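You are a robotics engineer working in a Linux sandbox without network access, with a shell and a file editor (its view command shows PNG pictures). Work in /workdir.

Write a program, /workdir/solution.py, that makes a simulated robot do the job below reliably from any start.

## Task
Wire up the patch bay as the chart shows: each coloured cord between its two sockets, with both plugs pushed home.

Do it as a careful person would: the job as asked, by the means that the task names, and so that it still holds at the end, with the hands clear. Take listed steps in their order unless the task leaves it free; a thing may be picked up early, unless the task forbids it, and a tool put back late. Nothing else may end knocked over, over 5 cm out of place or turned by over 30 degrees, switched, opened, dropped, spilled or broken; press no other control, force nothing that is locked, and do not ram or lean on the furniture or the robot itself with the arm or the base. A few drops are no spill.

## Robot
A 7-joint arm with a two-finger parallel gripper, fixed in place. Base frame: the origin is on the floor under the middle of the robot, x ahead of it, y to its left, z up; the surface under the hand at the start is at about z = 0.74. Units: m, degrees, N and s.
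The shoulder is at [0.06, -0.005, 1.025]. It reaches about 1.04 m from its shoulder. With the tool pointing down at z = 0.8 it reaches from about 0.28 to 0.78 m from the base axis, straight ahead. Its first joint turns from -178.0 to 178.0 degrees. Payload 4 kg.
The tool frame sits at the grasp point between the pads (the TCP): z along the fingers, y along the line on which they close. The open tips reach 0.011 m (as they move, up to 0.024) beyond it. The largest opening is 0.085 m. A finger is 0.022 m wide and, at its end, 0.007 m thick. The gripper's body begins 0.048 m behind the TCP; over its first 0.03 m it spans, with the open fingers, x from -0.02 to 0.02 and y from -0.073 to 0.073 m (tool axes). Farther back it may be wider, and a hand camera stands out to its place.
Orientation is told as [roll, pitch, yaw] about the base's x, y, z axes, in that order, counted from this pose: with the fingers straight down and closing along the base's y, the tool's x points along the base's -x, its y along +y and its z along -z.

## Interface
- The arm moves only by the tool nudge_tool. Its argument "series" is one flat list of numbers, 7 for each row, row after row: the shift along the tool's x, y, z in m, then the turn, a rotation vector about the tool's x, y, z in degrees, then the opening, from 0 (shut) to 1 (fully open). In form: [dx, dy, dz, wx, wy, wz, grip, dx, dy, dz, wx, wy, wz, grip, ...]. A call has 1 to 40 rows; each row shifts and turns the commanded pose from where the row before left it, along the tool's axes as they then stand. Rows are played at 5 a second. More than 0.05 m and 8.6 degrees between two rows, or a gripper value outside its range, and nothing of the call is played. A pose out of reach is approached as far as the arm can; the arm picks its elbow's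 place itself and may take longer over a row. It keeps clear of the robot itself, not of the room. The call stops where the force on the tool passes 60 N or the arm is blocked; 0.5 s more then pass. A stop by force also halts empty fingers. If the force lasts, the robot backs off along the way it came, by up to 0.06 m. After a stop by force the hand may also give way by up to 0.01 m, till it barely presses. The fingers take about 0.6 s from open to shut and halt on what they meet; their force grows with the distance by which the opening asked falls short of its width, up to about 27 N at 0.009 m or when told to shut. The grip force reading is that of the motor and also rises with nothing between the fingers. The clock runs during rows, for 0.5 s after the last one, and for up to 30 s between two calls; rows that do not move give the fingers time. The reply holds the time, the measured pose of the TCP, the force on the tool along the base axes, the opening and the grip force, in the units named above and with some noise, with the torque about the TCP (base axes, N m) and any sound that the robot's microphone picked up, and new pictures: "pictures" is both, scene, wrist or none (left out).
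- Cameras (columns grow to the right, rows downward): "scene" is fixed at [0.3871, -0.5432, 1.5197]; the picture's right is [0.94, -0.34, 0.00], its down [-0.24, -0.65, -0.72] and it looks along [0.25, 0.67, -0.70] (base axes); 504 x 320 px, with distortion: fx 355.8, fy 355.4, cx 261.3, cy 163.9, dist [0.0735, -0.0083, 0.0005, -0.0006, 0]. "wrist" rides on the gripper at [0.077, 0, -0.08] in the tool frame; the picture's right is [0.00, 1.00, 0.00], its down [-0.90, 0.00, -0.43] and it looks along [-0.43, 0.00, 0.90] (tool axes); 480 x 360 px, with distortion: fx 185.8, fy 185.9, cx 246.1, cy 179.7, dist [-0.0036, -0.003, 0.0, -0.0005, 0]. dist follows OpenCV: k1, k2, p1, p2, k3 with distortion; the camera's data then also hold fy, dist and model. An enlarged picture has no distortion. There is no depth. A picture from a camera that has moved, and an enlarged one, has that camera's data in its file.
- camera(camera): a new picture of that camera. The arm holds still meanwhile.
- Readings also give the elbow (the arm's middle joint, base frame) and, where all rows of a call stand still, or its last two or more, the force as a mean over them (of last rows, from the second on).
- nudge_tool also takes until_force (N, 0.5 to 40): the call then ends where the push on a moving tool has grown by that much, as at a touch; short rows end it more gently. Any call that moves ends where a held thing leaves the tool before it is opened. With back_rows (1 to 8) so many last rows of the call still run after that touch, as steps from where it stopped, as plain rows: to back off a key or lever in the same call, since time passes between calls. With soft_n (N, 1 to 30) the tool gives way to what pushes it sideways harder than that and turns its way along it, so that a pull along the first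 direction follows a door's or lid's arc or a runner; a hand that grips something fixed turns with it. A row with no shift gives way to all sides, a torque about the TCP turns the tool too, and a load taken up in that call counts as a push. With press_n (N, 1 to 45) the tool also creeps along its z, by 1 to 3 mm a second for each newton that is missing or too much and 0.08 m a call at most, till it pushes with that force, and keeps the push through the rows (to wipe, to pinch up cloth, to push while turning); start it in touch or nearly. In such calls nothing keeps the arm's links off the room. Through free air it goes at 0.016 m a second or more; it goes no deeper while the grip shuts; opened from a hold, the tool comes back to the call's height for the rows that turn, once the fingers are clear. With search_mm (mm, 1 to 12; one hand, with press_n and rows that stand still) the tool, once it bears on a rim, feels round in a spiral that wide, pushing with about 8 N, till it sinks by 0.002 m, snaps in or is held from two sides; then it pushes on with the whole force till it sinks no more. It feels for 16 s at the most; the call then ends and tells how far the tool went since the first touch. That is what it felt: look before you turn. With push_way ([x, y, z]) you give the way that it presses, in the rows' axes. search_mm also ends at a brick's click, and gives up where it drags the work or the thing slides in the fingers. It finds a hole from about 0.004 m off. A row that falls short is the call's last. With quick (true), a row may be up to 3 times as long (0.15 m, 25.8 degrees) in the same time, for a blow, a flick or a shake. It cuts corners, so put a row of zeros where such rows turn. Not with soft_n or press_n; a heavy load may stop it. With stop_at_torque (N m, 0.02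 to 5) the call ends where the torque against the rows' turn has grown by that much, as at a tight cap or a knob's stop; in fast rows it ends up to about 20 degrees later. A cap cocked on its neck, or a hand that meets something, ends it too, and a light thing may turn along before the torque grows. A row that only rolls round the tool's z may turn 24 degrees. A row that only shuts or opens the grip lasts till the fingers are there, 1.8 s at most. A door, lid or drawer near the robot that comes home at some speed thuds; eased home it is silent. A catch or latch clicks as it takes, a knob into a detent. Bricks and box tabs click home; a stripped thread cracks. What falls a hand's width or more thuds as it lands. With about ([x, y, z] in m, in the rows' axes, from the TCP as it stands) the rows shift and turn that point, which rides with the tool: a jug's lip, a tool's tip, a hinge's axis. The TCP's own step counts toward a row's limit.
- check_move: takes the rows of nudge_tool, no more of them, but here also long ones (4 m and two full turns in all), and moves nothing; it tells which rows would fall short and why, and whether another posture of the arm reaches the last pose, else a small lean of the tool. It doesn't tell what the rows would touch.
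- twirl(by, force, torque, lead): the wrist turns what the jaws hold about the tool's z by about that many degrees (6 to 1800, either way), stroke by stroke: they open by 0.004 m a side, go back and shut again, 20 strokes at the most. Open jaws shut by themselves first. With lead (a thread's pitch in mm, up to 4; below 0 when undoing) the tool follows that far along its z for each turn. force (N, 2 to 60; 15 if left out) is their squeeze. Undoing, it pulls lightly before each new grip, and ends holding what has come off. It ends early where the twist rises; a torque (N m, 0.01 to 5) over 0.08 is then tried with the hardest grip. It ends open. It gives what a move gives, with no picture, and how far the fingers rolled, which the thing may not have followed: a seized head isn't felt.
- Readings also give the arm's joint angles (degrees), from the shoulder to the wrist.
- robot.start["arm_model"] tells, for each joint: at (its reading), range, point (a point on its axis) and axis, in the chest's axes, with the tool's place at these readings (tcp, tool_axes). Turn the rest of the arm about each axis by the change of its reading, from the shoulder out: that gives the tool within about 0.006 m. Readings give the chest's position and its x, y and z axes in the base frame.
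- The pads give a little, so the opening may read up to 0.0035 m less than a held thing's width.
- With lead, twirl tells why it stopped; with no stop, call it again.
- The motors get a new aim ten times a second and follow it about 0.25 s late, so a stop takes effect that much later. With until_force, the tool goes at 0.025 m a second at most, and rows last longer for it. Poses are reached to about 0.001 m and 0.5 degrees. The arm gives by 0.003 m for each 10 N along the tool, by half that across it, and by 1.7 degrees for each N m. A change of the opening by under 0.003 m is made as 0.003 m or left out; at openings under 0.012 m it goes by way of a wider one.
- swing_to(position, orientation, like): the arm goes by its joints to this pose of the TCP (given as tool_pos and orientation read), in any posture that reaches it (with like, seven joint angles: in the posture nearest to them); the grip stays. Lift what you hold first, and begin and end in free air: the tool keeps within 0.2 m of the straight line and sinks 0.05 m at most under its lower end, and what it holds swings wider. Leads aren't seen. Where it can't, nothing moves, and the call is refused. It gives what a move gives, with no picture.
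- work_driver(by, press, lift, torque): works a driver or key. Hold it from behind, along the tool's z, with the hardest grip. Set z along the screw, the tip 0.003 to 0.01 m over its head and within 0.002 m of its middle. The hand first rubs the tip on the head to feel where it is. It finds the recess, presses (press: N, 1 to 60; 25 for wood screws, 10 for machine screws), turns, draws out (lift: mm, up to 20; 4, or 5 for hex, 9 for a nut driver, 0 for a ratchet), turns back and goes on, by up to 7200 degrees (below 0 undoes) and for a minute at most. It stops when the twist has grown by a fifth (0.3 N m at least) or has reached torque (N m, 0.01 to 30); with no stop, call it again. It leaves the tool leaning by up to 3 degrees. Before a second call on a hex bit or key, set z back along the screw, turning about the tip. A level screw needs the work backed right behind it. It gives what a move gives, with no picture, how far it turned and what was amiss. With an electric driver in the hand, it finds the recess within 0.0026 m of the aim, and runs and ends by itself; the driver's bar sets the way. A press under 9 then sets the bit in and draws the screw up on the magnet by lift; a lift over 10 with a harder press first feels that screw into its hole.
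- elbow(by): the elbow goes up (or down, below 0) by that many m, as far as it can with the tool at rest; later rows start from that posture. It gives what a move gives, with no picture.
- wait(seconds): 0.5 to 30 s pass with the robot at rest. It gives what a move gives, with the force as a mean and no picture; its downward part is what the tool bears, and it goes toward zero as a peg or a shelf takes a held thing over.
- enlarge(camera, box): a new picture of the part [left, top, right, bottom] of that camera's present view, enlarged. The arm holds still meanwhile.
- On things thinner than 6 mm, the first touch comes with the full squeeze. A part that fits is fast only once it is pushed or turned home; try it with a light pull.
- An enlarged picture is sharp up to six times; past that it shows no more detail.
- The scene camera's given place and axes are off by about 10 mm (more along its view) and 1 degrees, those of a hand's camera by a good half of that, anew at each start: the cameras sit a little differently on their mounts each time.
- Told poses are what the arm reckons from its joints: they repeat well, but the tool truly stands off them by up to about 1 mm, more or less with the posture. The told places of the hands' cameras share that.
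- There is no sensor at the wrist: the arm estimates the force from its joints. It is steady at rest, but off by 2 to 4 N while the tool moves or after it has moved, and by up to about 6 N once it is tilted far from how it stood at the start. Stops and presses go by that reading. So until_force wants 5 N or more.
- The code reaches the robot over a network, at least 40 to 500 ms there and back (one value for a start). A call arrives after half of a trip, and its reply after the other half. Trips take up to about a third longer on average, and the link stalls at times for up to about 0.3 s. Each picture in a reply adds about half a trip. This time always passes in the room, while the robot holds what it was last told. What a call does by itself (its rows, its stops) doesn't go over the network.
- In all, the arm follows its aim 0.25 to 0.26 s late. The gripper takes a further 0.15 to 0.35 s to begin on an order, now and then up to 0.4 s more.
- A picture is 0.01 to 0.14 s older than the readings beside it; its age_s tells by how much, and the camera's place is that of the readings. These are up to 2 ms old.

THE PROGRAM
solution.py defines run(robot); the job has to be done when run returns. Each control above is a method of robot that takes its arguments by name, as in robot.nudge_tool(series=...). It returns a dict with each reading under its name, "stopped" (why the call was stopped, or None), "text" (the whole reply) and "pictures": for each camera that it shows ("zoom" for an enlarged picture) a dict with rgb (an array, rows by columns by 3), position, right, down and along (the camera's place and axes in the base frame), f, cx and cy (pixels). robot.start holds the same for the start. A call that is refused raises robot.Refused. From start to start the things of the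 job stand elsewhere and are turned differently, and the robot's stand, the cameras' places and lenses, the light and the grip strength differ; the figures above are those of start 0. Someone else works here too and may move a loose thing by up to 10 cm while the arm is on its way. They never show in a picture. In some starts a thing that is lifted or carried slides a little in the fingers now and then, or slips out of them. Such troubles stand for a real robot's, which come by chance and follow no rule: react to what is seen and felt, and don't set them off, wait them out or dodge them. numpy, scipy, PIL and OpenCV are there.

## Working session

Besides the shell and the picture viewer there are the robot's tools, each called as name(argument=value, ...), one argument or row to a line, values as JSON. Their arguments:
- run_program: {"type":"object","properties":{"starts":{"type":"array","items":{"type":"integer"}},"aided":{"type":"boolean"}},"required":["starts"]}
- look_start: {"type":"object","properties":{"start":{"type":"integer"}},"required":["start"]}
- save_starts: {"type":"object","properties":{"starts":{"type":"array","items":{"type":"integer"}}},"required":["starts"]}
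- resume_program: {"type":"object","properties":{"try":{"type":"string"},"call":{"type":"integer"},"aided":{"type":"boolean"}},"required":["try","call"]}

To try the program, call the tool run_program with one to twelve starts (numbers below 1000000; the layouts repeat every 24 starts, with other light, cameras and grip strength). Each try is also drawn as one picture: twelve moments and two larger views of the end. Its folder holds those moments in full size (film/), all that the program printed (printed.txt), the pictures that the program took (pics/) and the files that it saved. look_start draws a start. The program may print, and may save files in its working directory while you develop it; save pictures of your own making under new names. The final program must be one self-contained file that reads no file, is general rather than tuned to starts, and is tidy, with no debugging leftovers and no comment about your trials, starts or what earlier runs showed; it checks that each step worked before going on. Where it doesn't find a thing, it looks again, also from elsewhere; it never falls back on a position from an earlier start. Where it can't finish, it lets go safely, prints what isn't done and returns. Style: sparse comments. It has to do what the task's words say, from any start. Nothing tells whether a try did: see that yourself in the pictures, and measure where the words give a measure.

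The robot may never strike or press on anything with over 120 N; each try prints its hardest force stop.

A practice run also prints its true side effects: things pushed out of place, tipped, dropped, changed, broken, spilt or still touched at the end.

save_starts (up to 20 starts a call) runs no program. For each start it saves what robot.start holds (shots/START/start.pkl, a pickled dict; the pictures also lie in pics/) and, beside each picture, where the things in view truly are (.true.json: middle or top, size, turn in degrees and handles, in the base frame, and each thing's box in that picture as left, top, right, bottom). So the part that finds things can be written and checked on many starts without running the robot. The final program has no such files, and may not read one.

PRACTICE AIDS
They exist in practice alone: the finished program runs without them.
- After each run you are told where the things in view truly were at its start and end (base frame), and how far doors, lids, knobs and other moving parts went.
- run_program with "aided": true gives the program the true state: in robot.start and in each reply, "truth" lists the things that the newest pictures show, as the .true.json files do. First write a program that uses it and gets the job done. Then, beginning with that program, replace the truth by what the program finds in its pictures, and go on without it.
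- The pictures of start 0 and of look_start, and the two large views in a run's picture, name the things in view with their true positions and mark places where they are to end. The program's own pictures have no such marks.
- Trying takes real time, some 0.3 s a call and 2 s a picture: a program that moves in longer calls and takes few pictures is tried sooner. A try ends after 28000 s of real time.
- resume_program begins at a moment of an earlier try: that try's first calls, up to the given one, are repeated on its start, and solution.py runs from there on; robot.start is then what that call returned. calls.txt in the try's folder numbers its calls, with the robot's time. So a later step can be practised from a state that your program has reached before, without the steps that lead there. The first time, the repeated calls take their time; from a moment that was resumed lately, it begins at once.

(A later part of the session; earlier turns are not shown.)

```bash
cd /workdir; ls runs/032_start25 | head -20; ls runs/032_start25 | wc -l; cat runs/032_start25/log.txt 2>/dev/null | cut -c1-180 | head -250; cat src/dev.py
```

```text
c0002.pkl
c0003.pkl
c0005.pkl
c0007.pkl
c0009.pkl
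c0011.pkl
c0013.pkl
c0015.pkl
c0017.pkl
c0019.pkl
c0022.pkl
c0024.pkl
c0029.pkl
c0031.pkl
c0033.pkl
c0037.pkl
c0039.pkl
c0041.pkl
c0043.pkl
c0045.pkl
266
  #1 nu t=2 p=[520, 130, 1081] o=[0, 0, -20] F=[-2, 0, 1] w=0.0850 q=[5, 24, -17, 71, 7, 86, 138] real 1/1 
  #2 camera picture over
  #3 enlarge picture over
  #4 nu t=4 p=[580, 225, 908] o=[0, 0, -15] F=[-1, -1, 1] w=0.0850 q=[15, 43, -16, 71, 12, 68, 134] real 1/4 
  #5 camera picture cal
  #6 nu t=6 p=[574, 206, 925] o=[0, 5, -60] F=[-1, -1, 0] w=0.0850 q=[15, 40, -8, 72, 0, 69, 99] real 1/6 
  #7 camera picture cal
  #8 nu t=8 p=[580, 226, 931] o=[-15, -8, -95] F=[-1, 2, 1] w=0.0850 q=[24, 55, 2, 42, -2, 100, 61] real 1/8 
  #9 camera picture cal
  #10 nu t=10 p=[533, 198, 912] o=[18, -5, -50] F=[-1, 0, 0] w=0.0850 q=[15, 25, -10, 106, 7, 31, 102] real 1/10 
  #11 camera picture cal
  #12 nu t=13 p=[573, 263, 895] o=[-18, -10, -15] F=[-2, -1, 3] w=0.0850 q=[34, 50, -8, 62, 25, 79, 118] real 1/12 
  #13 camera picture cal
  #14 nu t=14 p=[541, 237, 889] o=[0, -25, -20] F=[-2, -2, 2] w=0.0850 q=[31, 33, -11, 100, 43, 42, 90] real 1/14 
  #15 camera picture cal
  #16 nu t=18 p=[551, 280, 1086] o=[0, -5, -90] F=[-2, 0, 1] w=0.0850 q=[29, 40, -8, 42, 9, 101, 57] real 2/17 
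  #17 enlarge picture cal
  #18 nu t=21 p=[497, 230, 1106] o=[0, -5, 0] F=[-3, -1, 0] w=0.0850 q=[12, 24, -29, 68, 14, 87, 141] real 2/19 
  #19 enlarge picture cal
  #20 nu t=30 p=[559, 181, 1068] o=[0, -5, 90] F=[-2, -1, 2] w=0.0850 q=[32, 31, 28, 63, -19, 88, -97] real 5/25 
  #21 nu t=31 p=[559, 181, 1068] o=[0, -5, 90] F=[-2, -1, 2] w=0.0850 q=[32, 31, 28, 63, -19, 88, -97] real 1/26 
  #22 enlarge picture cal
  #23 nu t=32 p=[559, 234, 928] o=[0, -5, 90] F=[-2, -1, 1] w=0.0850 q=[37, 38, 27, 77, -23, 68, -97] real 1/27 
  #24 enlarge picture cal
CAL [-0.004   0.0109  0.0032 -0.004  -0.0054  0.0043] [0.5714 0.2208 0.7848] 0.59 10 0.09
  #25 nu t=35 p=[558, 234, 1010] o=[0, -5, 90] F=[-2, -1, -1] w=0.0850 q=[37, 34, 28, 68, -21, 80, -100] real 1/30 
  #26 nu t=36 p=[419, 270, 1070] o=[0, -5, 90] F=[-1, 0, -1] w=0.0850 q=[54, 18, 28, 83, -13, 80, -115] real 1/31 
  #27 sw t=46 p=[420, 270, 1070] o=[0, -58, -12] F=[-2, 0, 1] w=0.0850 q=[65, 14, -8, 115, 68, 68, 56] real 6/37 
  #28 nu t=47 p=[551, 270, 1035] o=[0, -58, -12] F=[-3, 0, 1] w=0.0850 q=[52, 24, -2, 108, 78, 53, 59] real 1/38 
  #29 enlarge picture chart
chart ['blue', 'orange', 'red', 'white', 'green', 'yellow', 'pink', 'purple', 'red', 'blue', 'green', 'yellow', 'white', 'orange', 'purple', 'pink']
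  #30 nu t=49 p=[551, 140, 1035] o=[0, -58, -12] F=[-5, 1, 0] w=0.0850 q=[42, 13, 3, 125, 93, 41, 52] real 1/41 
  #31 enlarge picture chart
chart None
  #32 nu t=52 p=[550, 341, 1034] o=[0, -64, -12] F=[-4, 0, 0] w=0.0850 q=[60, 32, -2, 100, 80, 62, 54] real 1/43 
  #33 enlarge picture chart
chart ['blue', 'orange', 'red', 'white', 'green', 'yellow', 'pink', 'purple', 'red', 'blue', 'green', 'yellow', 'white', 'orange', 'purple', 'pink']
chart at [0.362 0.033 0.118] [[-0.04, 0.53, -0.85], [-1.0, -0.02, 0.03], [-0.0, 0.85, 0.53]]
  #34 nu t=54 p=[460, 181, 1070] o=[0, -64, -12] F=[-3, 0, 1] w=0.0850 q=[58, 8, -4, 130, 84, 61, 47] real 1/45 
  #35 sw t=64 p=[408, 82, 1070] o=[0, 0, 45] F=[-2, -1, 0] w=0.0850 q=[15, 6, 2, 95, 0, 78, -148] real 6/51 
  #36 nu t=66 p=[528, 82, 1030] o=[0, 0, 45] F=[-2, -1, 0] w=0.0850 q=[9, 24, -1, 79, 1, 77, -145] real 1/52 
  #37 enlarge picture survey
  #38 nu t=70 p=[442, 456, 1020] o=[-14, -12, 92] F=[0, 0, 0] w=0.0850 q=[43, 29, -15, 77, 13, 58, -150] real 2/56 
  #39 enlarge picture survey
hints {'orange': ([-0.035, -0.247, -0.033], 1.84), 'yellow': ([0.185, -0.249, -0.029], 1.74), 'blue': ([0.038, -0.248, -0.029], 1.78), 'pink': ([0.114, -0.248, -0.033], 1.81), 'whi
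== red (0, 2) twin None laid False
STATE 39 {'mount': [-0.00397, 0.01095, 0.0032, -0.00395, -0.00543, 0.00428], 'bay': ([0.5714, 0.22079, 0.78479], 0.587), 'grey': [150.73969796472204, 151.0, 136.09515778068854], 's
  #40 nu t=72 p=[426, 448, 1022] o=[-14, -12, 92] F=[0, -2, 0] w=0.0850 q=[43, 27, -15, 80, 13, 57, -151] real 1/58 
  #41 enlarge picture pair red
  #42 nu t=74 p=[626, 443, 1021] o=[-14, -12, 92] F=[-3, -2, 2] w=0.0850 q=[33, 48, -14, 41, 11, 74, -132] real 1/60 
  #43 enlarge picture pair red
pair 0.91[61, 262, 16]-90/0 0.91[27, 262, 16]-90/0  err [-0.4, -1.1, 0.1] 0 (true slope 0)
plan 16 (0.46, 0.45, [0.0036, 0.0, 0.02], [0.94, -0.0, -0.34], False)
  #44 nu t=77 p=[596, 480, 811] o=[0, -20, 89] F=[-1, -2, 0] w=0.0273 q=[27, 62, -21, 54, 4, 54, -128] real 2/63 
  #45 enlarge picture above red
above 0.87[27, 261, 16]-90/0 [ 0.1 -1.   0. ]  err [-0.3, -2.1, 0.1] 1 (true slope 0)
  #46 nu t=80 p=[596, 479, 776] o=[0, -20, 89] F=[-2, -2, 2] w=0.0269 q=[27, 65, -21, 55, 3, 50, -127] real 2/66 
  #47 nu t=80 p=[596, 479, 776] o=[0, -20, 89] F=[-2, -1, 2] w=0.0144 q=[27, 65, -21, 54, 3, 50, -126] real 1/67 
  #48 nu t=83 p=[596, 479, 816] o=[0, -20, 89] F=[-2, -2, 0] w=0.0144 q=[27, 62, -21, 53, 3, 55, -127] real 4/71 
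  #49 nu t=87 p=[370, 346, 1110] o=[0, -20, 91] F=[-1, 0, 1] w=0.0144 q=[18, 12, -25, 86, -10, 70, -129] real 9/81 
  #50 nu t=91 p=[409, 78, 779] o=[0, -20, 91] F=[-1, -2, 2] w=0.0144 q=[-19, 38, -20, 124, -22, 22, -65] real 7/88 
  #51 nu t=92 p=[409, 78, 769] o=[0, -20, 91] F=[-1, -1, 3] w=0.0144 q=[-19, 40, -20, 124, -22, 21, -65] real 2/90 
  #52 nu t=93 p=[409, 78, 769] o=[0, -20, 91] F=[-1, -1, 3] w=0.0281 q=[-19, 40, -20, 124, -22, 21, -65] real 2/92 
  #53 nu t=102 p=[409, 77, 980] o=[0, -20, 91] F=[-1, 0, 1] w=0.0281 q=[-19, 12, -17, 110, -19, 60, -77] real 6/98 
  #54 enlarge picture scene laid
== red (0, 2) twin None laid True
STATE 54 {'mount': [-0.00397, 0.01095, 0.0032, -0.00395, -0.00543, 0.00428], 'bay': ([0.5714, 0.22079, 0.78479], 0.587), 'grey': [150.73969796472204, 151.0, 136.09515778068854], 's
  #55 nu t=104 p=[480, 100, 1022] o=[0, 0, 90] F=[-2, 0, 0] w=0.0281 q=[2, 19, -16, 88, 6, 73, -109] real 1/99 
  #56 enlarge picture pair red
  #57 nu t=106 p=[278, 100, 1022] o=[0, 0, 90] F=[0, 0, 1] w=0.0281 q=[3, -7, -19, 118, -2, 70, -110] real 1/101 
  #58 enlarge picture pair red
pair 0.94[-165, -134, 7]-72/0  err [-3.5, -1.5, 0.3] 11 (true slope 1)
  #59 camera picture bay
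bay 0.8 [0. 0.] 0.0
plan 35 (1.71, 0.0, [-0.0065, 0.0, 0.0185], [0.5, -0.0, 0.87], True)
  #60 nu t=109 p=[409, 97, 1070] o=[0, 0, 90] F=[-1, -1, 1] w=0.0281 q=[2, 8, -16, 94, 2, 79, -108] real 2/105 
  #61 sw t=114 p=[408, 96, 1069] o=[0, 60, 108] F=[-5, 1, 1] w=0.0281 q=[82, 30, 44, 100, 35, 85, -123] real 3/108 
  #62 nu t=116 p=[404, 97, 796] o=[0, 60, 108] F=[-3, 1, 2] w=0.0281 q=[76, 62, 34, 108, 24, 54, -141] real 1/110 
  #63 enlarge picture above red
above 0.91[-165, -134, 7]-72/0 [-0.1  0.4  0. ]  err [-3.6, -1.1, 0.3] 11 (true slope 1)
  #64 nu t=118 p=[403, 97, 762] o=[0, 60, 109] F=[-3, 1, 3] w=0.0281 q=[76, 67, 33, 107, 22, 51, -143] real 2/112 
  #65 nu t=120 p=[403, 97, 763] o=[0, 60, 109] F=[-3, 1, 3] w=0.0144 q=[76, 66, 33, 107, 22, 51, -143] real 2/114 
  #66 nu t=122 p=[403, 97, 802] o=[0, 60, 109] F=[-2, 1, 2] w=0.0144 q=[76, 61, 35, 108, 24, 54, -140] real 5/118 
  #67 enlarge picture held red
measured 0.53 [-6.1  0.6 17.9] 60.3
  in hand: believed [-6.1  0.  17.9] 60 true [-7.  -2.6 18.3] 61 tip err [7.  1.3 1.5] z 0.787
  #68 nu t=127 p=[544, 263, 899] o=[0, -30, 91] F=[-2, 0, 1] w=0.0144 q=[16, 37, 6, 92, -42, 54, -75] real 9/130 
  #69 camera picture bay
bay 0.52 [-0.  1.] 0.0
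  #70 enlarge picture high red
measured 0.53 [-3.7  0.6 15.3] 60.2
  in hand: believed [-3.7  0.  15.3] 60 true [-6.4 -0.  18.2] 60 tip err [-0.2 -3.6  1.2] z 0.873
lean -89 30
  #71 nu t=131 p=[545, 266, 860] o=[0, -30, 91] F=[-1, -1, 2] w=0.0144 q=[15, 40, 4, 94, -44, 49, -71] real 6/140 
  #72 enlarge picture hover red
measured 0.54 [-3.1  0.4 15.4] 60.9
  in hand: believed [-3.1  0.  15.4] 61 true [-6.5 -0.1 18.2] 60 tip err [-0.7 -4.   0.7] z 0.834
  #73 enlarge picture scene hover
  #74 nu t=133 p=[545, 267, 853] o=[0, -29, 91] F=[-1, -2, 2] w=0.0144 q=[16, 41, 4, 94, -44, 48, -71] real 2/145 
  #75 nu t=134 p=[545, 268, 848] o=[0, -29, 91] F=[-1, -2, 2] w=0.0144 q=[16, 41, 4, 94, -44, 48, -71] real 4/149 stopped in row 4: TOUCH
touch [-0.1  0.4 30.1]
  #76 nu t=141 p=[545, 263, 816] o=[0, -33, 91] F=[-2, -2, 1] w=0.0137 q=[10, 46, 0, 95, -49, 45, -62] real 20/170 the tool went since the first touch: [0.0003, -0.0047, -0.0322] |
searched [ 0.5 -4.7 -2.3] True snap
  #77 nu t=143 p=[545, 263, 816] o=[0, -33, 91] F=[-3, -3, 5] w=0.0137 q=[10, 46, -1, 95, -49, 45, -62] real 4/174 
pushed [ 0.3 -3.9 -1.5] 0 snap
  #78 nu t=145 p=[545, 263, 816] o=[0, -33, 91] F=[-2, -2, 1] w=0.0211 q=[10, 46, 0, 95, -49, 45, -62] real 3/177 
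  #79 nu t=147 p=[547, 238, 854] o=[0, -33, 91] F=[-1, -1, 0] w=0.0211 q=[8, 42, 1, 95, -46, 50, -64] real 2/178 
  #80 nu t=153 p=[546, 238, 981] o=[0, -33, 91] F=[-2, -1, 1] w=0.0211 q=[11, 31, 5, 86, -40, 65, -78] real 4/182 
  #81 enlarge picture scene in
== red (1, 0) twin (0, 2) laid False
STATE 81 {'mount': [-0.00397, 0.01095, 0.0032, -0.00395, -0.00543, 0.00428], 'bay': ([0.5714, 0.22079, 0.78479], 0.587), 'grey': [150.73969796472204, 151.0, 136.09515778068854], 's
  #82 nu t=158 p=[464, 321, 1022] o=[0, 0, -135] F=[-1, -2, 2] w=0.0211 q=[30, 31, -15, 70, 8, 80, 1] real 4/186 
  #83 enlarge picture wide red
wide 0.81[-151, 201, 7]112/-29 0.44[-72, 38, 7]164/0
  #84 enlarge picture pair red
  #85 nu t=160 p=[323, 462, 1021] o=[0, 0, -135] F=[-1, -2, 1] w=0.0211 q=[51, 33, -17, 67, 9, 82, -22] real 1/189 
  #86 enlarge picture pair red
pair 0.90[-152, 201, 7]108/0  err [0.7, -2.6, 0.1] 0 (true slope 0)
  #87 camera picture bay
bay 0.65 [0. 0.] 0.0
plan 23 (0.62, 0.09, [-0.0065, 0.0, 0.0185], [0.5, -0.0, 0.87], False)
  #88 nu t=166 p=[420, 409, 796] o=[0, 60, -72] F=[-1, -1, 4] w=0.0273 q=[-16, 83, -65, 99, 12, 26, 88] real 3/194 
  #89 enlarge picture above red
above 0.88[-152, 201, 7]108/0 [ 0.2 -0.4  0. ]  err [0.9, -3.1, 0.1] 1 (true slope 0)
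  #90 nu t=168 p=[421, 408, 762] o=[0, 60, -71] F=[0, -1, 4] w=0.0273 q=[-16, 87, -63, 98, 14, 25, 90] real 3/198 
  #91 nu t=170 p=[421, 408, 762] o=[0, 60, -71] F=[0, -1, 4] w=0.0133 q=[-16, 87, -63, 98, 14, 25, 90] real 4/202 
  #92 nu t=172 p=[421, 408, 803] o=[0, 60, -71] F=[-1, -1, 2] w=0.0133 q=[-17, 82, -65, 99, 12, 26, 87] real 6/208 
  #93 enlarge picture held red
measured 0.44 [-6.9  0.  20.6] 59.4
  in hand: believed [-6.9  0.  20.6] 59 true [-6.1 -0.4 21.3] 60 tip err [ 0.2 -0.9  0.3] z 0.787
CHEAT blind
TROUBLE the plug sits badly in the fingers
  #94 enlarge picture scene trouble
  #95 nu t=174 p=[422, 408, 823] o=[0, 60, -71] F=[0, 0, 2] w=0.0133 q=[-17, 80, -66, 100, 12, 27, 86] real 3/215 
  #96 nu t=176 p=[412, 401, 822] o=[0, 60, -78] F=[-1, 0, 3] w=0.0133 q=[-19, 78, -65, 109, 11, 13, 83] real 3/217 
  #97 nu t=177 p=[395, 411, 775] o=[0, 59, -89] F=[-2, -1, 2] w=0.0133 q=[-16, 81, -58, 119, 11, -11, 81] real 5/222 
  #98 nu t=178 p=[394, 411, 766] o=[0, 59, -89] F=[-2, -1, 4] w=0.0133 q=[-15, 83, -58, 118, 12, -11, 81] real 3/225 
  #99 nu t=180 p=[395, 411, 766] o=[0, 59, -89] F=[-2, -1, 4] w=0.0281 q=[-15, 83, -58, 118, 12, -11, 81] real 3/228 
  #100 nu t=189 p=[395, 411, 981] o=[0, 59, -89] F=[-2, -1, 3] w=0.0281 q=[-22, 54, -75, 118, 0, 7, 66] real 6/234 
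== red (1, 0) twin (0, 2) laid False
STATE 100 {'mount': [-0.00397, 0.01095, 0.0032, -0.00395, -0.00543, 0.00428], 'bay': ([0.5714, 0.22079, 0.78479], 0.587), 'grey': [150.73969796472204, 151.0, 136.09515778068854], '
  #101 nu t=192 p=[476, 408, 1022] o=[0, 0, -90] F=[-2, 0, 1] w=0.0281 q=[31, 43, -32, 52, 21, 89, 34] real 2/235 
  #102 enlarge picture wide red
wide 0.87[-173, 207, 7]105/0
  #103 enlarge picture pair red
  #104 nu t=194 p=[276, 407, 1022] o=[0, 0, -90] F=[-2, -1, 1] w=0.0281 q=[39, 26, -36, 82, 15, 76, 15] real 1/238 
  #105 enlarge picture pair red
pair 0.93[-173, 207, 7]106/0  err [0.6, -1.4, 0.1] 0 (true slope 0)
  #106 camera picture bay
bay 0.62 [0. 0.] 0.0
plan 31 (0.38, 0.0, [-0.0065, 0.0, 0.0185], [0.5, 0.0, 0.87], False)
  #107 nu t=198 p=[398, 414, 796] o=[0, 60, -74] F=[-2, 0, 4] w=0.0281 q=[-15, 80, -60, 105, -3, 18, 100] real 2/243 
  #108 enlarge picture above red
above 0.88[-173, 206, 7]105/0 [ 0.2 -0.9  0. ]  err [0.8, -2.3, 0.1] 0 (true slope 0)
  #109 nu t=201 p=[400, 412, 762] o=[0, 60, -74] F=[-2, -1, 4] w=0.0281 q=[-14, 83, -58, 103, -1, 17, 101] real 1/245 
  #110 nu t=202 p=[400, 413, 762] o=[0, 60, -74] F=[-2, -1, 4] w=0.0133 q=[-14, 83, -58, 103, -1, 17, 101] real 1/246 
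  #111 nu t=204 p=[400, 412, 802] o=[0, 60, -74] F=[-2, -2, 3] w=0.0133 q=[-15, 78, -60, 105, -5, 18, 100] real 6/251 
  #112 enlarge picture held red
measured 0.44 [-6.6  0.4 20.7] 59.0
  in hand: believed [-6.6  0.  20.7] 59 true [-4.9  0.5 21.5] 60 tip err [-0.4 -1.7 -0.6] z 0.787
  #113 nu t=219 p=[587, 368, 931] o=[0, -32, -60] F=[-3, 0, 1] w=0.0133 q=[46, 60, -9, 37, 37, 94, 68] real 41/294 
  #114 camera picture bay
bay 0.79 [0. 0.] 0.0
  #115 enlarge picture high red
measured 0.58 [-5.8  0.  21.9] 58.3
  in hand: believed [-5.8  0.  21.9] 58 true [-5.9  0.6 21. ] 58 tip err [-0.3 -1.3 -0.8] z 0.903
lean 121 32
  #116 nu t=224 p=[588, 369, 864] o=[0, -32, -59] F=[-3, 0, 0] w=0.0133 q=[46, 63, -8, 44, 37, 87, 64] real 10/307 
  #117 enlarge picture hover red
measured 0.54 [-5.7 -0.1 21.9] 58.3
  in hand: believed [-5.7 -0.  21.9] 58 true [-5.9  0.2 21.4] 58 tip err [-0.1 -0.9 -0.5] z 0.835
  #118 enlarge picture scene hover
  #119 nu t=226 p=[588, 369, 857] o=[0, -32, -59] F=[-3, 0, 0] w=0.0133 q=[46, 64, -8, 44, 37, 86, 63] real 2/314 
  #120 nu t=228 p=[588, 369, 840] o=[0, -32, -59] F=[-5, 0, 6] w=0.0133 q=[46, 65, -8, 44, 37, 85, 62] real 6/320 
touch [ 0.1  0.9 17.7]
  #121 nu t=231 p=[587, 368, 823] o=[1, -32, -60] F=[-1, 3, 18] w=0.0133 q=[46, 65, -8, 47, 38, 82, 60] real 9/330 
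  #122 nu t=233 p=[587, 368, 820] o=[2, -32, -60] F=[1, 4, 25] w=0.0133 q=[47, 65, -7, 48, 38, 81, 59] real 7/336 heard: snap
  #123 nu t=235 p=[588, 368, 820] o=[1, -32, -60] F=[0, 3, 5] w=0.0133 q=[46, 65, -8, 47, 38, 82, 60] real 5/341 
pushed [ 0.   0.1 -1.4] 25 snap
  #124 nu t=237 p=[588, 368, 820] o=[1, -32, -60] F=[-3, 0, 1] w=0.0211 q=[46, 65, -8, 47, 38, 82, 60] real 3/344 
  #125 nu t=239 p=[573, 387, 858] o=[0, -32, -59] F=[-3, 0, 0] w=0.0211 q=[48, 64, -8, 42, 36, 88, 62] real 3/348 
  #126 nu t=245 p=[556, 364, 979] o=[0, -32, -59] F=[-3, 0, 0] w=0.0211 q=[48, 54, -8, 42, 36, 97, 68] real 3/351 
  #127 enlarge picture scene in
== blue (0, 0) twin None laid False
STATE 127 {'mount': [-0.00397, 0.01095, 0.0032, -0.00395, -0.00543, 0.00428], 'bay': ([0.5714, 0.22079, 0.78479], 0.587), 'grey': [150.73969796472204, 151.0, 136.09515778068854], '
  #128 nu t=248 p=[483, -46, 1032] o=[0, 0, -90] F=[-2, 0, 1] w=0.0211 q=[-11, 17, -7, 89, 2, 74, 94] real 2/353 
  #129 enlarge picture pair blue
  #130 nu t=251 p=[683, -45, 1031] o=[0, 0, -90] F=[-2, -1, 1] w=0.0211 q=[-6, 48, -6, 36, 4, 96, 93] real 1/355 
  #131 enlarge picture pair blue
pair 0.95[57, -248, 16]89/0 0.95[23, -247, 16]89/0 
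plan 66 (0.22, 0.22, [0.0017, -0.0, 0.0177], [1.0, -0.0, 0.0], False)
  #132 nu t=254 p=[631, -28, 809] o=[0, 0, -90] F=[-3, 0, 1] w=0.0273 q=[-6, 49, -5, 77, 5, 54, 90] real 2/358 
  #133 enlarge picture above blue
above 0.91[56, -246, 16]90/0 [-0.3  1.5  0. ] 
  #134 nu t=256 p=[631, -27, 774] o=[0, 0, -90] F=[-2, -1, 1] w=0.0273 q=[-5, 52, -5, 78, 5, 50, 89] real 1/360 
  #135 nu t=258 p=[631, -27, 774] o=[0, 0, -90] F=[-2, 0, 1] w=0.0144 q=[-5, 52, -5, 78, 5, 50, 89] real 1/362 
  #136 nu t=260 p=[631, -28, 814] o=[0, 0, -90] F=[0, 0, 0] w=0.0144 q=[-6, 49, -5, 77, 5, 55, 89] real 4/366 
  #137 nu t=266 p=[372, 275, 1108] o=[0, 0, -90] F=[-1, 0, 0] w=0.0144 q=[22, 16, -26, 78, 7, 88, 42] real 10/376 
  #138 nu t=269 p=[404, 546, 778] o=[0, 0, -90] F=[-2, -1, 1] w=0.0144 q=[50, 62, -20, 56, 20, 64, 22] real 6/382 
  #139 nu t=270 p=[404, 546, 768] o=[0, 0, -90] F=[-2, 0, 1] w=0.0144 q=[50, 63, -20, 56, 20, 64, 22] real 2/384 
  #140 nu t=272 p=[404, 546, 768] o=[0, 0, -90] F=[-2, 0, 2] w=0.0277 q=[50, 63, -20, 56, 20, 64, 22] real 1/385 
  #141 nu t=281 p=[398, 535, 982] o=[0, 0, -90] F=[-2, -1, 1] w=0.0277 q=[51, 51, -21, 41, 17, 90, 26] real 5/390 
  #142 enlarge picture scene laid
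== blue (0, 0) twin None laid True
STATE 142 {'mount': [-0.00397, 0.01095, 0.0032, -0.00395, -0.00543, 0.00428], 'bay': ([0.5714, 0.22079, 0.78479], 0.587), 'grey': [150.73969796472204, 151.0, 136.09515778068854], '
  #143 nu t=284 p=[442, 454, 1010] o=[10, 15, -89] F=[-1, 0, 0] w=0.0277 q=[33, 31, -25, 78, 13, 56, 31] real 2/393 
  #144 enlarge picture pair blue
  #145 nu t=286 p=[243, 458, 1010] o=[10, 15, -89] F=[-2, 0, 0] w=0.0277 q=[50, 18, -26, 98, 17, 50, 7] real 2/395 
  #146 enlarge picture pair blue
pair 0.93[-164, 326, 7]93/0 
  #147 camera picture bay
bay 0.22 [0. 0.] 0.0
plan 35 (0.38, 0.0, [-0.0065, -0.0, 0.0185], [0.5, -0.0, 0.87], False)
  #148 nu t=291 p=[404, 533, 796] o=[0, 60, -86] F=[-1, 0, 3] w=0.0277 q=[1, 79, -60, 104, 8, -6, 74] real 2/400 
  #149 enlarge picture above blue
above 0.87[-164, 326, 7]92/0 [-0.3 -0.2  0. ] 
  #150 nu t=294 p=[405, 532, 762] o=[0, 60, -86] F=[-2, 0, 4] w=0.0277 q=[1, 84, -59, 102, 10, -7, 76] real 2/402 
  #151 nu t=295 p=[405, 532, 763] o=[0, 60, -86] F=[-2, 0, 4] w=0.0144 q=[1, 84, -59, 102, 10, -7, 76] real 1/403 
  #152 nu t=297 p=[405, 532, 802] o=[0, 60, -86] F=[-1, 0, 2] w=0.0144 q=[1, 78, -60, 104, 8, -6, 73] real 4/407 
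  #153 enlarge picture held blue
measured 0.44 [-6.3  0.3 19.8] 61.6
  #154 nu t=303 p=[540, 368, 901] o=[0, -28, -75] F=[-3, 0, 0] w=0.0144 q=[48, 60, -2, 41, 25, 95, 54] real 10/419 
  #155 camera picture bay
bay 0.5 [0. 0.] 0.0
  #156 enlarge picture high blue
measured 0.53 [-5.5  0.2 20.7] 61.7
lean 106 28
  #157 nu t=307 p=[540, 367, 863] o=[0, -29, -74] F=[-2, 0, 1] w=0.0144 q=[48, 62, -2, 44, 25, 91, 53] real 6/427 
  #158 enlarge picture hover blue
measured 0.02 [-5.3  0.1 20.8] 61.7
  #159 enlarge picture scene hover
  #160 nu t=313 p=[540, 368, 857] o=[0, -28, -75] F=[-2, -1, 1] w=0.0144 q=[48, 62, -2, 45, 25, 90, 52] real 17/448 
  #161 nu t=315 p=[527, 367, 858] o=[0, -28, -75] F=[-2, -1, 0] w=0.0144 q=[49, 61, -2, 48, 25, 89, 50] real 6/454 
CHEAT drop
pushed [0. 0. 0.] 45 
  #162 nu t=317 p=[527, 367, 858] o=[0, -28, -75] F=[-2, -1, 0] w=0.0207 q=[49, 61, -2, 48, 25, 89, 50] real 3/457 
  #163 nu t=318 p=[546, 353, 864] o=[0, 0, -74] F=[-2, 0, 1] w=0.0207 q=[29, 49, -15, 66, 12, 66, 62] real 1/458 
  #164 nu t=319 p=[546, 353, 864] o=[0, 0, -74] F=[-2, 0, 1] w=0.0207 q=[29, 49, -15, 66, 12, 66, 62] real 1/458 
  #165 nu t=320 p=[544, 354, 863] o=[0, 0, -74] F=[-2, 0, 1] w=0.0207 q=[29, 49, -15, 66, 12, 66, 62] real 0/459 
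  #166 nu t=321 p=[544, 354, 863] o=[0, 0, -74] F=[-1, 0, 1] w=0.0097 q=[29, 49, -15, 66, 12, 66, 62] real 1/460 
  #167 nu t=323 p=[544, 354, 836] o=[0, 0, -74] F=[-2, -1, 2] w=0.0097 q=[29, 51, -14, 68, 13, 62, 61] real 4/464 
SHOULDER touch [-0.3  0.2 -7.8] 0.0097 False
  #168 nu t=325 p=[542, 352, 825] o=[0, 0, -74] F=[-2, -1, 2] w=0.0097 q=[29, 52, -14, 69, 13, 60, 61] real 6/469 
SHOULDER pushed [ -1.7  -1.5 -18.3] 0.0097 
  #169 enlarge picture shoulder
  #170 nu t=327 p=[542, 353, 825] o=[0, 0, -74] F=[-2, -1, 2] w=0.0203 q=[29, 52, -14, 69, 13, 60, 61] real 6/476 
  #171 nu t=328 p=[542, 353, 825] o=[0, 0, -74] F=[-2, -1, 2] w=0.0203 q=[29, 52, -14, 69, 13, 60, 61] real 3/479 
  #172 nu t=330 p=[542, 353, 870] o=[0, 0, -74] F=[-2, -1, 0] w=0.0207 q=[29, 49, -15, 67, 12, 66, 62] real 5/484 
  #173 nu t=335 p=[542, 353, 980] o=[0, 0, -74] F=[-2, -1, 0] w=0.0207 q=[29, 44, -16, 55, 11, 82, 63] real 3/487 
TROUBLE the plug is not in its socket

import pickle, time
LOG=open('log.txt','a') if __name__!='offline' else None
def dlog(*a):
    if LOG is None: return
    print(*a,file=LOG,flush=True)
def context(s):
    j=s.__dict__.get('job')
    if j is not None and hasattr(j,'grey'): return dict(mount=j.hand.mount,bay=(j.bay.centre,j.bay.yaw),grey=j.grey,seated=dict(j.planner.seated),chart=j.planner.chart,hints=dict(j.hints))
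class Spy:
    def __init__(s, robot):
        s._r=robot; s.start=robot.start; s.Refused=robot.Refused; s.n=0; s.log=[]; s.t0=time.time(); s.last=robot.start; s.tag=''
    def __getattr__(s, name):
        if name in('job','reply'): raise AttributeError(name)
        fn=getattr(s._r,name)
        def call(**kw):
            t=time.time()
            try: r=fn(**kw)
            except s.Refused as e:
                dlog('   REFUSED',name,e); raise
            s.n+=1
            if 'tool_pos' in r and name not in('camera','enlarge'):
                s.last=r
                extra=[l for l in r['text'].split('\n') if l.split(':')[0] not in ('clock','tool_pos','orientation','wrist_force','moment','gripper_width','finger_force','joint angles','elbow','chest position','chest axes','mean force') and not l.startswith('joints allow')]
                dlog('  #%d %s t=%.0f p=%s o=%s F=%s w=%.4f q=%s real %.0f/%.0f %s'%(s.n,name[:2],r['clock'],np.round(np.array(r['tool_pos'])*1000).astype(int).tolist(),np.round(r['orientation']).astype(int).tolist(),np.round(r['wrist_force']).astype(int).tolist(),r['gripper_width'],np.round(r['joint angles']).astype(int).tolist(),time.time()-t,time.time()-s.t0,' | '.join(extra).replace('the force on the tool changed by as much as was asked; the commanded pose now lies on the row\'s line, as far along as the tool got','TOUCH').replace('; the commanded pose is now the measured one','')[:260]))
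            if r.get('pictures'):
                pickle.dump(dict(n=s.n,tag=s.tag,kw=kw,pictures=r['pictures'],truth=r.get('truth'),ctx=context(s),state={k:v for k,v in s.last.items() if k not in('pictures','truth','arm_model')}),open('c%04d.pkl'%s.n,'wb'))
                dlog('  #%d %s picture %s'%(s.n,name,s.tag))
            s.reply=r
            return r
        return call
def scene_zoom(robot,P,half):
    v=View(robot.start['pictures']['scene']); u=v.project(np.array(P,float)); h=half*v.f[0]/v.depth(np.array(P,float))
    box=[max(0,u[0]-h*1.575),max(0,u[1]-h),min(504,u[0]+h*1.575),min(320,u[1]+h)]
    return robot.enlarge(camera='scene',box=[int(b) for b in box])

def true_plugs(truth,colour,like):
    out=[]
    for t in truth or []:
        if t['name']==colour+' jack plug':
            c=np.array(t['centre']); s,co=np.sin(np.radians(t['tilt'])),np.cos(np.radians(t['tilt']))
            ax=max((a*s*heading(t['yaw']+90)+b*co*UP for a in (1,-1) for b in (1,-1)),key=lambda v:v@like.axis)
            out.append(Plug(c-0.0135*ax,ax))
    return min(out,key=lambda q:norm(q.centre-like.centre)) if out else None
def show(plugs,bay):
    return ' '.join('%.2f%s%d/%d'%(p.score,(bay.local(p.centre)*1000+[0,0,45]).round().astype(int).tolist(),bearing(p.axis),np.degrees(np.arcsin(p.axis[2]))) for p in plugs)
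def compare(plugs,robot,colour):
    out=''
    for p in plugs:
        t=true_plugs(robot.reply.get('truth'),colour,p)
        if t: out+=' err %s %.0f (true slope %.0f)'%(((p.centre-t.centre)*1000).round(1).tolist(),angle(p.axis,t.axis),np.degrees(np.arcsin(t.axis[2])))
    return out
def note(hand,held,colour):
    robot=hand.robot; w=held.in_room(hand.p,hand.R); t=true_plugs(robot.reply.get('truth'),colour,w)
    f='c%04d.pkl'%robot.n; d=pickle.load(open(f,'rb')); d['held']=(held.centre,held.axis); pickle.dump(d,open(f,'wb'))
    if t:
        h=t.in_tool(hand.p,hand.R)
        dlog('  in hand: believed',(held.centre*1000).round(1),round(np.degrees(np.arctan2(held.axis[2],held.axis[0]))),'true',(h.centre*1000).round(1),round(np.degrees(np.arctan2(h.axis[2],h.axis[0]))),'tip err',((w.at(TO_TIP)-t.at(TO_TIP))*1000).round(1),'z',t.at(0.0135)[2].round(3))
def snap(hand,bay,tag):
    hand.robot.tag=tag; scene_zoom(hand.robot,bay.at(-0.06,0.0,0.05),0.2)
def state(j):
    dlog('STATE',j.hand.robot.n,repr(dict(mount=j.hand.mount.round(5).tolist(),bay=(j.bay.centre.round(5).tolist(),round(j.bay.yaw,3)),grey=j.grey.tolist(),seated=j.planner.seated,chart=[np.round(c,4).tolist() for c in j.planner.chart],hints={k:np.round(v,3).tolist() for k,v in j.hints.items()},touched=sorted(j.touched))))
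NCORDS=8

def snap_held(hand,tag):
    hand.robot.tag=tag; hand.zoom(hand.p+0.035*hand.R[:,2],0.05)
```

```bash
cd /workdir; grep -n "== green\|SHOULDER\|HOOKED\|MOVED\|review\|final\|inspect" runs/032_start25/log.txt | cut -c1-220 | head -60; awk '/== green \(1, 2\)/{f=1} f{print}' runs/032_start25/log.txt | grep -v STATE | cut -c1-170 | head -90
```

```text
242:SHOULDER touch [-0.3  0.2 -7.8] 0.0097 False
244:SHOULDER pushed [ -1.7  -1.5 -18.3] 0.0097 
323:SHOULDER touch [ 0.4 -0.1  4.1] 0.009 True
329:SHOULDER pushed [ 0.1 -0.4  2.2] 0.0094 
363:SHOULDER touch [0.8 1.1 6.5] 0.009 True
366:SHOULDER pushed [-0.1  0.6 -0.5] 0.009 snap
417:SHOULDER touch [ 0.4  0.6 -0.2] 0.0086 True
420:SHOULDER pushed [ 0.4  0.7 -0.5] 0.009 
427:== green (0, 4) twin None laid False
447:== green (0, 4) twin None laid True
489:== green (1, 2) twin (0, 4) laid False
531:SHOULDER touch [-0.3  0.5 -8.6] 0.0086 False
533:SHOULDER pushed [ -2.5  -1.  -20.7] 0.0086 
542:== green (1, 2) twin (0, 4) laid False
563:== green (1, 2) twin (0, 4) laid False
590:== green (1, 2) twin (0, 4) laid True
644:SHOULDER touch [0.7 0.  3.5] 0.009 True
650:SHOULDER pushed [ 0.7 -0.2  0.2] 0.009 snap
774:SHOULDER touch [ 0.4 -0.1 -0.1] 0.0086 True
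777:SHOULDER pushed [ 0.3 -0.  -0.3] 0.0086 
886:SHOULDER touch [-0.   0.6 -7.7] 0.0086 False
888:SHOULDER pushed [ -1.6  -0.5 -15.5] 0.0086 
971:SHOULDER touch [0.2 1.2 3.6] 0.009 True
977:SHOULDER pushed [0.3 1.8 1.6] 0.009 snap
1019:SHOULDER touch [-1.   0.8 14.3] 0.009 True
1023:SHOULDER pushed [-1.2  0.2 -0.2] 0.009 
1029:HOOKED 0
1058:BAY MOVED
1085:  #754 enlarge picture final
1089:  #757 enlarge picture final
1095:  #762 enlarge picture final
1100:  #765 enlarge picture final
1106:  #770 enlarge picture final
1110:  #773 enlarge picture final
1114:  #776 enlarge picture final
1123:SHOULDER touch [ 1.   0.8 -0.3] 0.0094 True
1126:SHOULDER pushed [ 0.9  0.7 -0.4] 0.0094 
1135:  #792 enlarge picture final
1141:  #797 enlarge picture final
1145:  #800 enlarge picture final
1149:  #803 enlarge picture final
== green (1, 2) twin (0, 4) laid False
  #345 nu t=678 p=[484, 312, 1021] o=[0, 0, -90] F=[-2, -2, 0] w=0.0211 q=[8, 44, -62, 67, 37, 89, 27] real 3/1162 
  #346 enlarge picture wide green
wide 0.85[-140, 126, 7]105/0
  #347 enlarge picture pair green
  #348 nu t=680 p=[284, 312, 1022] o=[0, 0, -90] F=[0, 0, 0] w=0.0211 q=[6, 26, -70, 96, 25, 76, 9] real 1/1164 
  #349 enlarge picture pair green
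pair 0.92[-141, 125, 7]106/0  err [0.5, -2.3, -0.7] 0 (true slope 0)
  #350 camera picture bay
bay 0.69 [0. 0.] 0.0
plan 17 (3.41, 0.8, [-0.0071, -0.0, 0.0194], [0.5, -0.0, 0.87], False)
  #351 nu t=685 p=[428, 330, 796] o=[0, 60, -94] F=[-2, -2, 4] w=0.0312 q=[-29, 78, -59, 121, 43, -5, 51] real 5/1171 
  #352 enlarge picture above green
above 0.82[-140, 125, 7]106/0 [ 0.4 -0.5  0. ]  err [0.8, -2.9, -0.7] 1 (true slope 0)
  #353 nu t=688 p=[430, 332, 762] o=[0, 60, -94] F=[-1, -2, 3] w=0.0312 q=[-28, 82, -56, 119, 45, -6, 53] real 10/1182 
  #354 nu t=689 p=[430, 331, 762] o=[0, 60, -94] F=[-1, -2, 4] w=0.0133 q=[-28, 83, -56, 119, 45, -6, 53] real 7/1189 
  #355 nu t=691 p=[429, 332, 802] o=[0, 60, -94] F=[-1, -1, 2] w=0.0133 q=[-29, 78, -59, 121, 43, -4, 50] real 9/1197 
  #356 enlarge picture held green
measured 0.48 [-6.2  0.5 21.1] 59.5
  in hand: believed [-6.2  0.  21.1] 60 true [-4.9 -0.4 22.4] 60 tip err [-1.  -1.6 -0. ] z 0.787
  #357 nu t=708 p=[605, 264, 992] o=[0, -30, 120] F=[-2, -2, 2] w=0.0133 q=[6, 52, -15, 45, -18, 92, -76] real 53/1251 
  #358 camera picture bay
bay 0.48 [-1.  0.] 0.0
  #359 enlarge picture high green
measured 0.58 [-4.4  1.1 22.5] 58.4
  in hand: believed [-4.4  0.  22.5] 58 true [-5.8  0.1 22.2] 59 tip err [ 0.9 -1.  -1. ] z 0.962
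lean -59 32
  #360 nu t=716 p=[605, 265, 865] o=[0, -32, 121] F=[0, -1, 3] w=0.0133 q=[4, 58, -16, 57, -17, 76, -68] real 16/1270 
  #361 enlarge picture hover green
measured 0.52 [-4.5  1.1 23.2] 58.0
  in hand: believed [-4.5  0.  23.2] 58 true [-5.8 -0.5 21.9] 57 tip err [-0.   0.1 -1.8] z 0.836
  #362 enlarge picture scene hover
  #363 nu t=718 p=[592, 264, 860] o=[0, -32, 121] F=[0, 0, 2] w=0.0133 q=[4, 57, -17, 61, -17, 74, -67] real 4/1277 
CHEAT drop
pushed [0. 0. 0.] 45 
  #364 nu t=720 p=[592, 264, 860] o=[0, -32, 121] F=[1, 0, 2] w=0.0211 q=[4, 57, -17, 61, -17, 74, -67] real 3/1281 
  #365 nu t=721 p=[598, 278, 864] o=[0, 0, 120] F=[-2, -2, 1] w=0.0211 q=[27, 49, -1, 65, 1, 66, -88] real 1/1281 
  #366 nu t=722 p=[597, 278, 864] o=[0, 0, 120] F=[-2, -2, 1] w=0.0211 q=[27, 49, -1, 65, 1, 66, -87] real 1/1282 
  #367 nu t=723 p=[596, 279, 864] o=[0, 0, 121] F=[-2, -2, 1] w=0.0211 q=[27, 49, -1, 65, 1, 66, -87] real 0/1282 
  #368 nu t=724 p=[596, 278, 864] o=[0, 0, 121] F=[-2, -2, 1] w=0.0086 q=[27, 49, -1, 65, 1, 66, -87] real 1/1283 
  #369 nu t=726 p=[596, 279, 835] o=[0, 0, 121] F=[-2, -2, 0] w=0.0086 q=[27, 51, -1, 67, 1, 63, -87] real 3/1286 
SHOULDER touch [-0.3  0.5 -8.6] 0.0086 False
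  #370 nu t=728 p=[594, 277, 823] o=[0, 0, 121] F=[-2, -1, 1] w=0.0086 q=[27, 52, -1, 68, 1, 61, -87] real 6/1292 
SHOULDER pushed [ -2.5  -1.  -20.7] 0.0086 
  #371 enlarge picture shoulder
  #372 nu t=729 p=[594, 277, 823] o=[0, 0, 121] F=[-2, -2, 1] w=0.0211 q=[27, 52, -1, 68, 1, 61, -87] real 1/1293 
  #373 nu t=730 p=[594, 277, 823] o=[0, 0, 121] F=[-2, -2, 1] w=0.0211 q=[27, 52, -1, 68, 1, 61, -87] real 1/1294 
  #374 nu t=733 p=[594, 277, 868] o=[0, 0, 121] F=[-2, -1, 1] w=0.0211 q=[27, 48, -1, 66, 1, 66, -87] real 2/1295 
  #375 nu t=738 p=[594, 277, 980] o=[0, 0, 121] F=[-1, -2, 1] w=0.0211 q=[27, 44, 0, 54, 0, 83, -86] real 3/1299 
TROUBLE the plug is not in its socket
  #376 enlarge picture scene trouble
  #377 nu t=739 p=[594, 277, 980] o=[0, 0, 121] F=[-1, -1, 1] w=0.0285 q=[27, 44, 0, 54, 0, 83, -86] real 1/1300 
== green (1, 2) twin (0, 4) laid False
  #378 nu t=744 p=[649, 201, 1022] o=[0, 0, -135] F=[-2, 0, 2] w=0.0285 q=[13, 48, -19, 39, 14, 94, 20] real 2/1302 
  #379 enlarge picture wide green
wide 0.79[-3, 83, 52]-47/0 0.58[-14, 96, 52]132/0
  #380 enlarge picture pair green
  #381 nu t=746 p=[507, 342, 1023] o=[0, 0, -135] F=[-2, -1, 2] w=0.0285 q=[27, 38, -22, 59, 14, 85, -1] real 1/1304 
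  #382 enlarge picture pair green
pair 0.89[5, 81, 79]-50/-30 0.48[-13, 96, 59]126/42  err [-9.1, -1.4, -4.5] 43 (true slope -47)
  #383 camera picture bay
bay 0.81 [0. 0.] 0.0
plan 12 (4.14, 1.0, [-0.004, 0.0, 0.0138], [0.5, 0.0, 0.87], False)
plan 8 (3.43, 1.6, [0.0035, -0.0, 0.0153], [-0.57, 0.0, 0.82], False)
  #384 nu t=751 p=[567, 304, 1010] o=[35, -15, -103] F=[-3, 1, 0] w=0.0312 q=[41, 36, -15, 75, 49, 74, 12] real 2/1310 
  #385 nu t=757 p=[567, 303, 866] o=[35, -15, -103] F=[-4, 0, 1] w=0.0312 q=[43, 46, -10, 86, 55, 59, -3] real 5/1314 
  #386 enlarge picture above green
above 0.24[8, 70, 79]-71/-30 [  2.7 -10.8   0. ]  err [-6.4, -12.1, -4.5] 30 (true slope -47)
TROUBLE the plug has moved
  #387 enlarge picture scene trouble
  #388 nu t=759 p=[567, 303, 866] o=[35, -15, -103] F=[-4, 0, 0] w=0.0285 q=[43, 46, -10, 86, 55, 59, -3] real 1/1318 
  #389 nu t=764 p=[568, 303, 981] o=[35, -15, -103] F=[-3, 0, 0] w=0.0285 q=[41, 38, -14, 78, 50, 70, 9] real 4/1321 
== green (1, 2) twin (0, 4) laid False
  #390 nu t=766 p=[578, 239, 1077] o=[16, 9, -89] F=[-3, -1, 0] w=0.0285 q=[2, 27, -35, 74, 17, 66, 54] real 1/1322 
  #391 enlarge picture wide green
wide 0.82[10, 82, 52]-57/0
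  #392 enlarge picture pair green
  #393 nu t=768 p=[378, 243, 1077] o=[16, 9, -89] F=[-3, 0, 1] w=0.0285 q=[0, 1, -40, 103, 4, 58, 49] real 1/1324 
  #394 enlarge picture pair green
pair 0.82[8, 81, 83]-57/-47  err [-6.9, -1.4, -0.5] 31 (true slope -47)
  #395 camera picture bay
bay 0.56 [0. 0.] 0.0
plan 32 (3.06, 0.41, [-0.004, -0.0, 0.0138], [0.5, 0.0, 0.87], False)
plan 20 (2.71, 1.16, [0.0013, 0.0, 0.0175], [-0.77, -0.0, 0.64], False)
plan 358 (2.49, 0.84, [0.0296, 0.0, 0.0052], [-0.94, -0.0, 0.34], False)
  #396 nu t=776 p=[594, 277, 1010] o=[0, 28, -57] F=[-1, 0, 4] w=0.0152 q=[1, 54, -43, 44, 6, 92, 93] real 4/1335 
  #397 nu t=783 p=[593, 277, 848] o=[0, 28, -57] F=[-1, -2, 3] w=0.0152 q=[-2, 62, -41, 60, 8, 71, 98] real 4/1339 
  #398 enlarge picture above green
above 0.81[7, 82, 83]-56/-47 [-0.5  1.1  0. ]  err [-7.4, -0.3, -0.5] 31 (true slope -47)
  #399 nu t=785 p=[594, 279, 813] o=[0, 27, -57] F=[-1, -2, 3] w=0.0152 q=[-1, 65, -40, 60, 9, 68, 98] real 5/1344 
```

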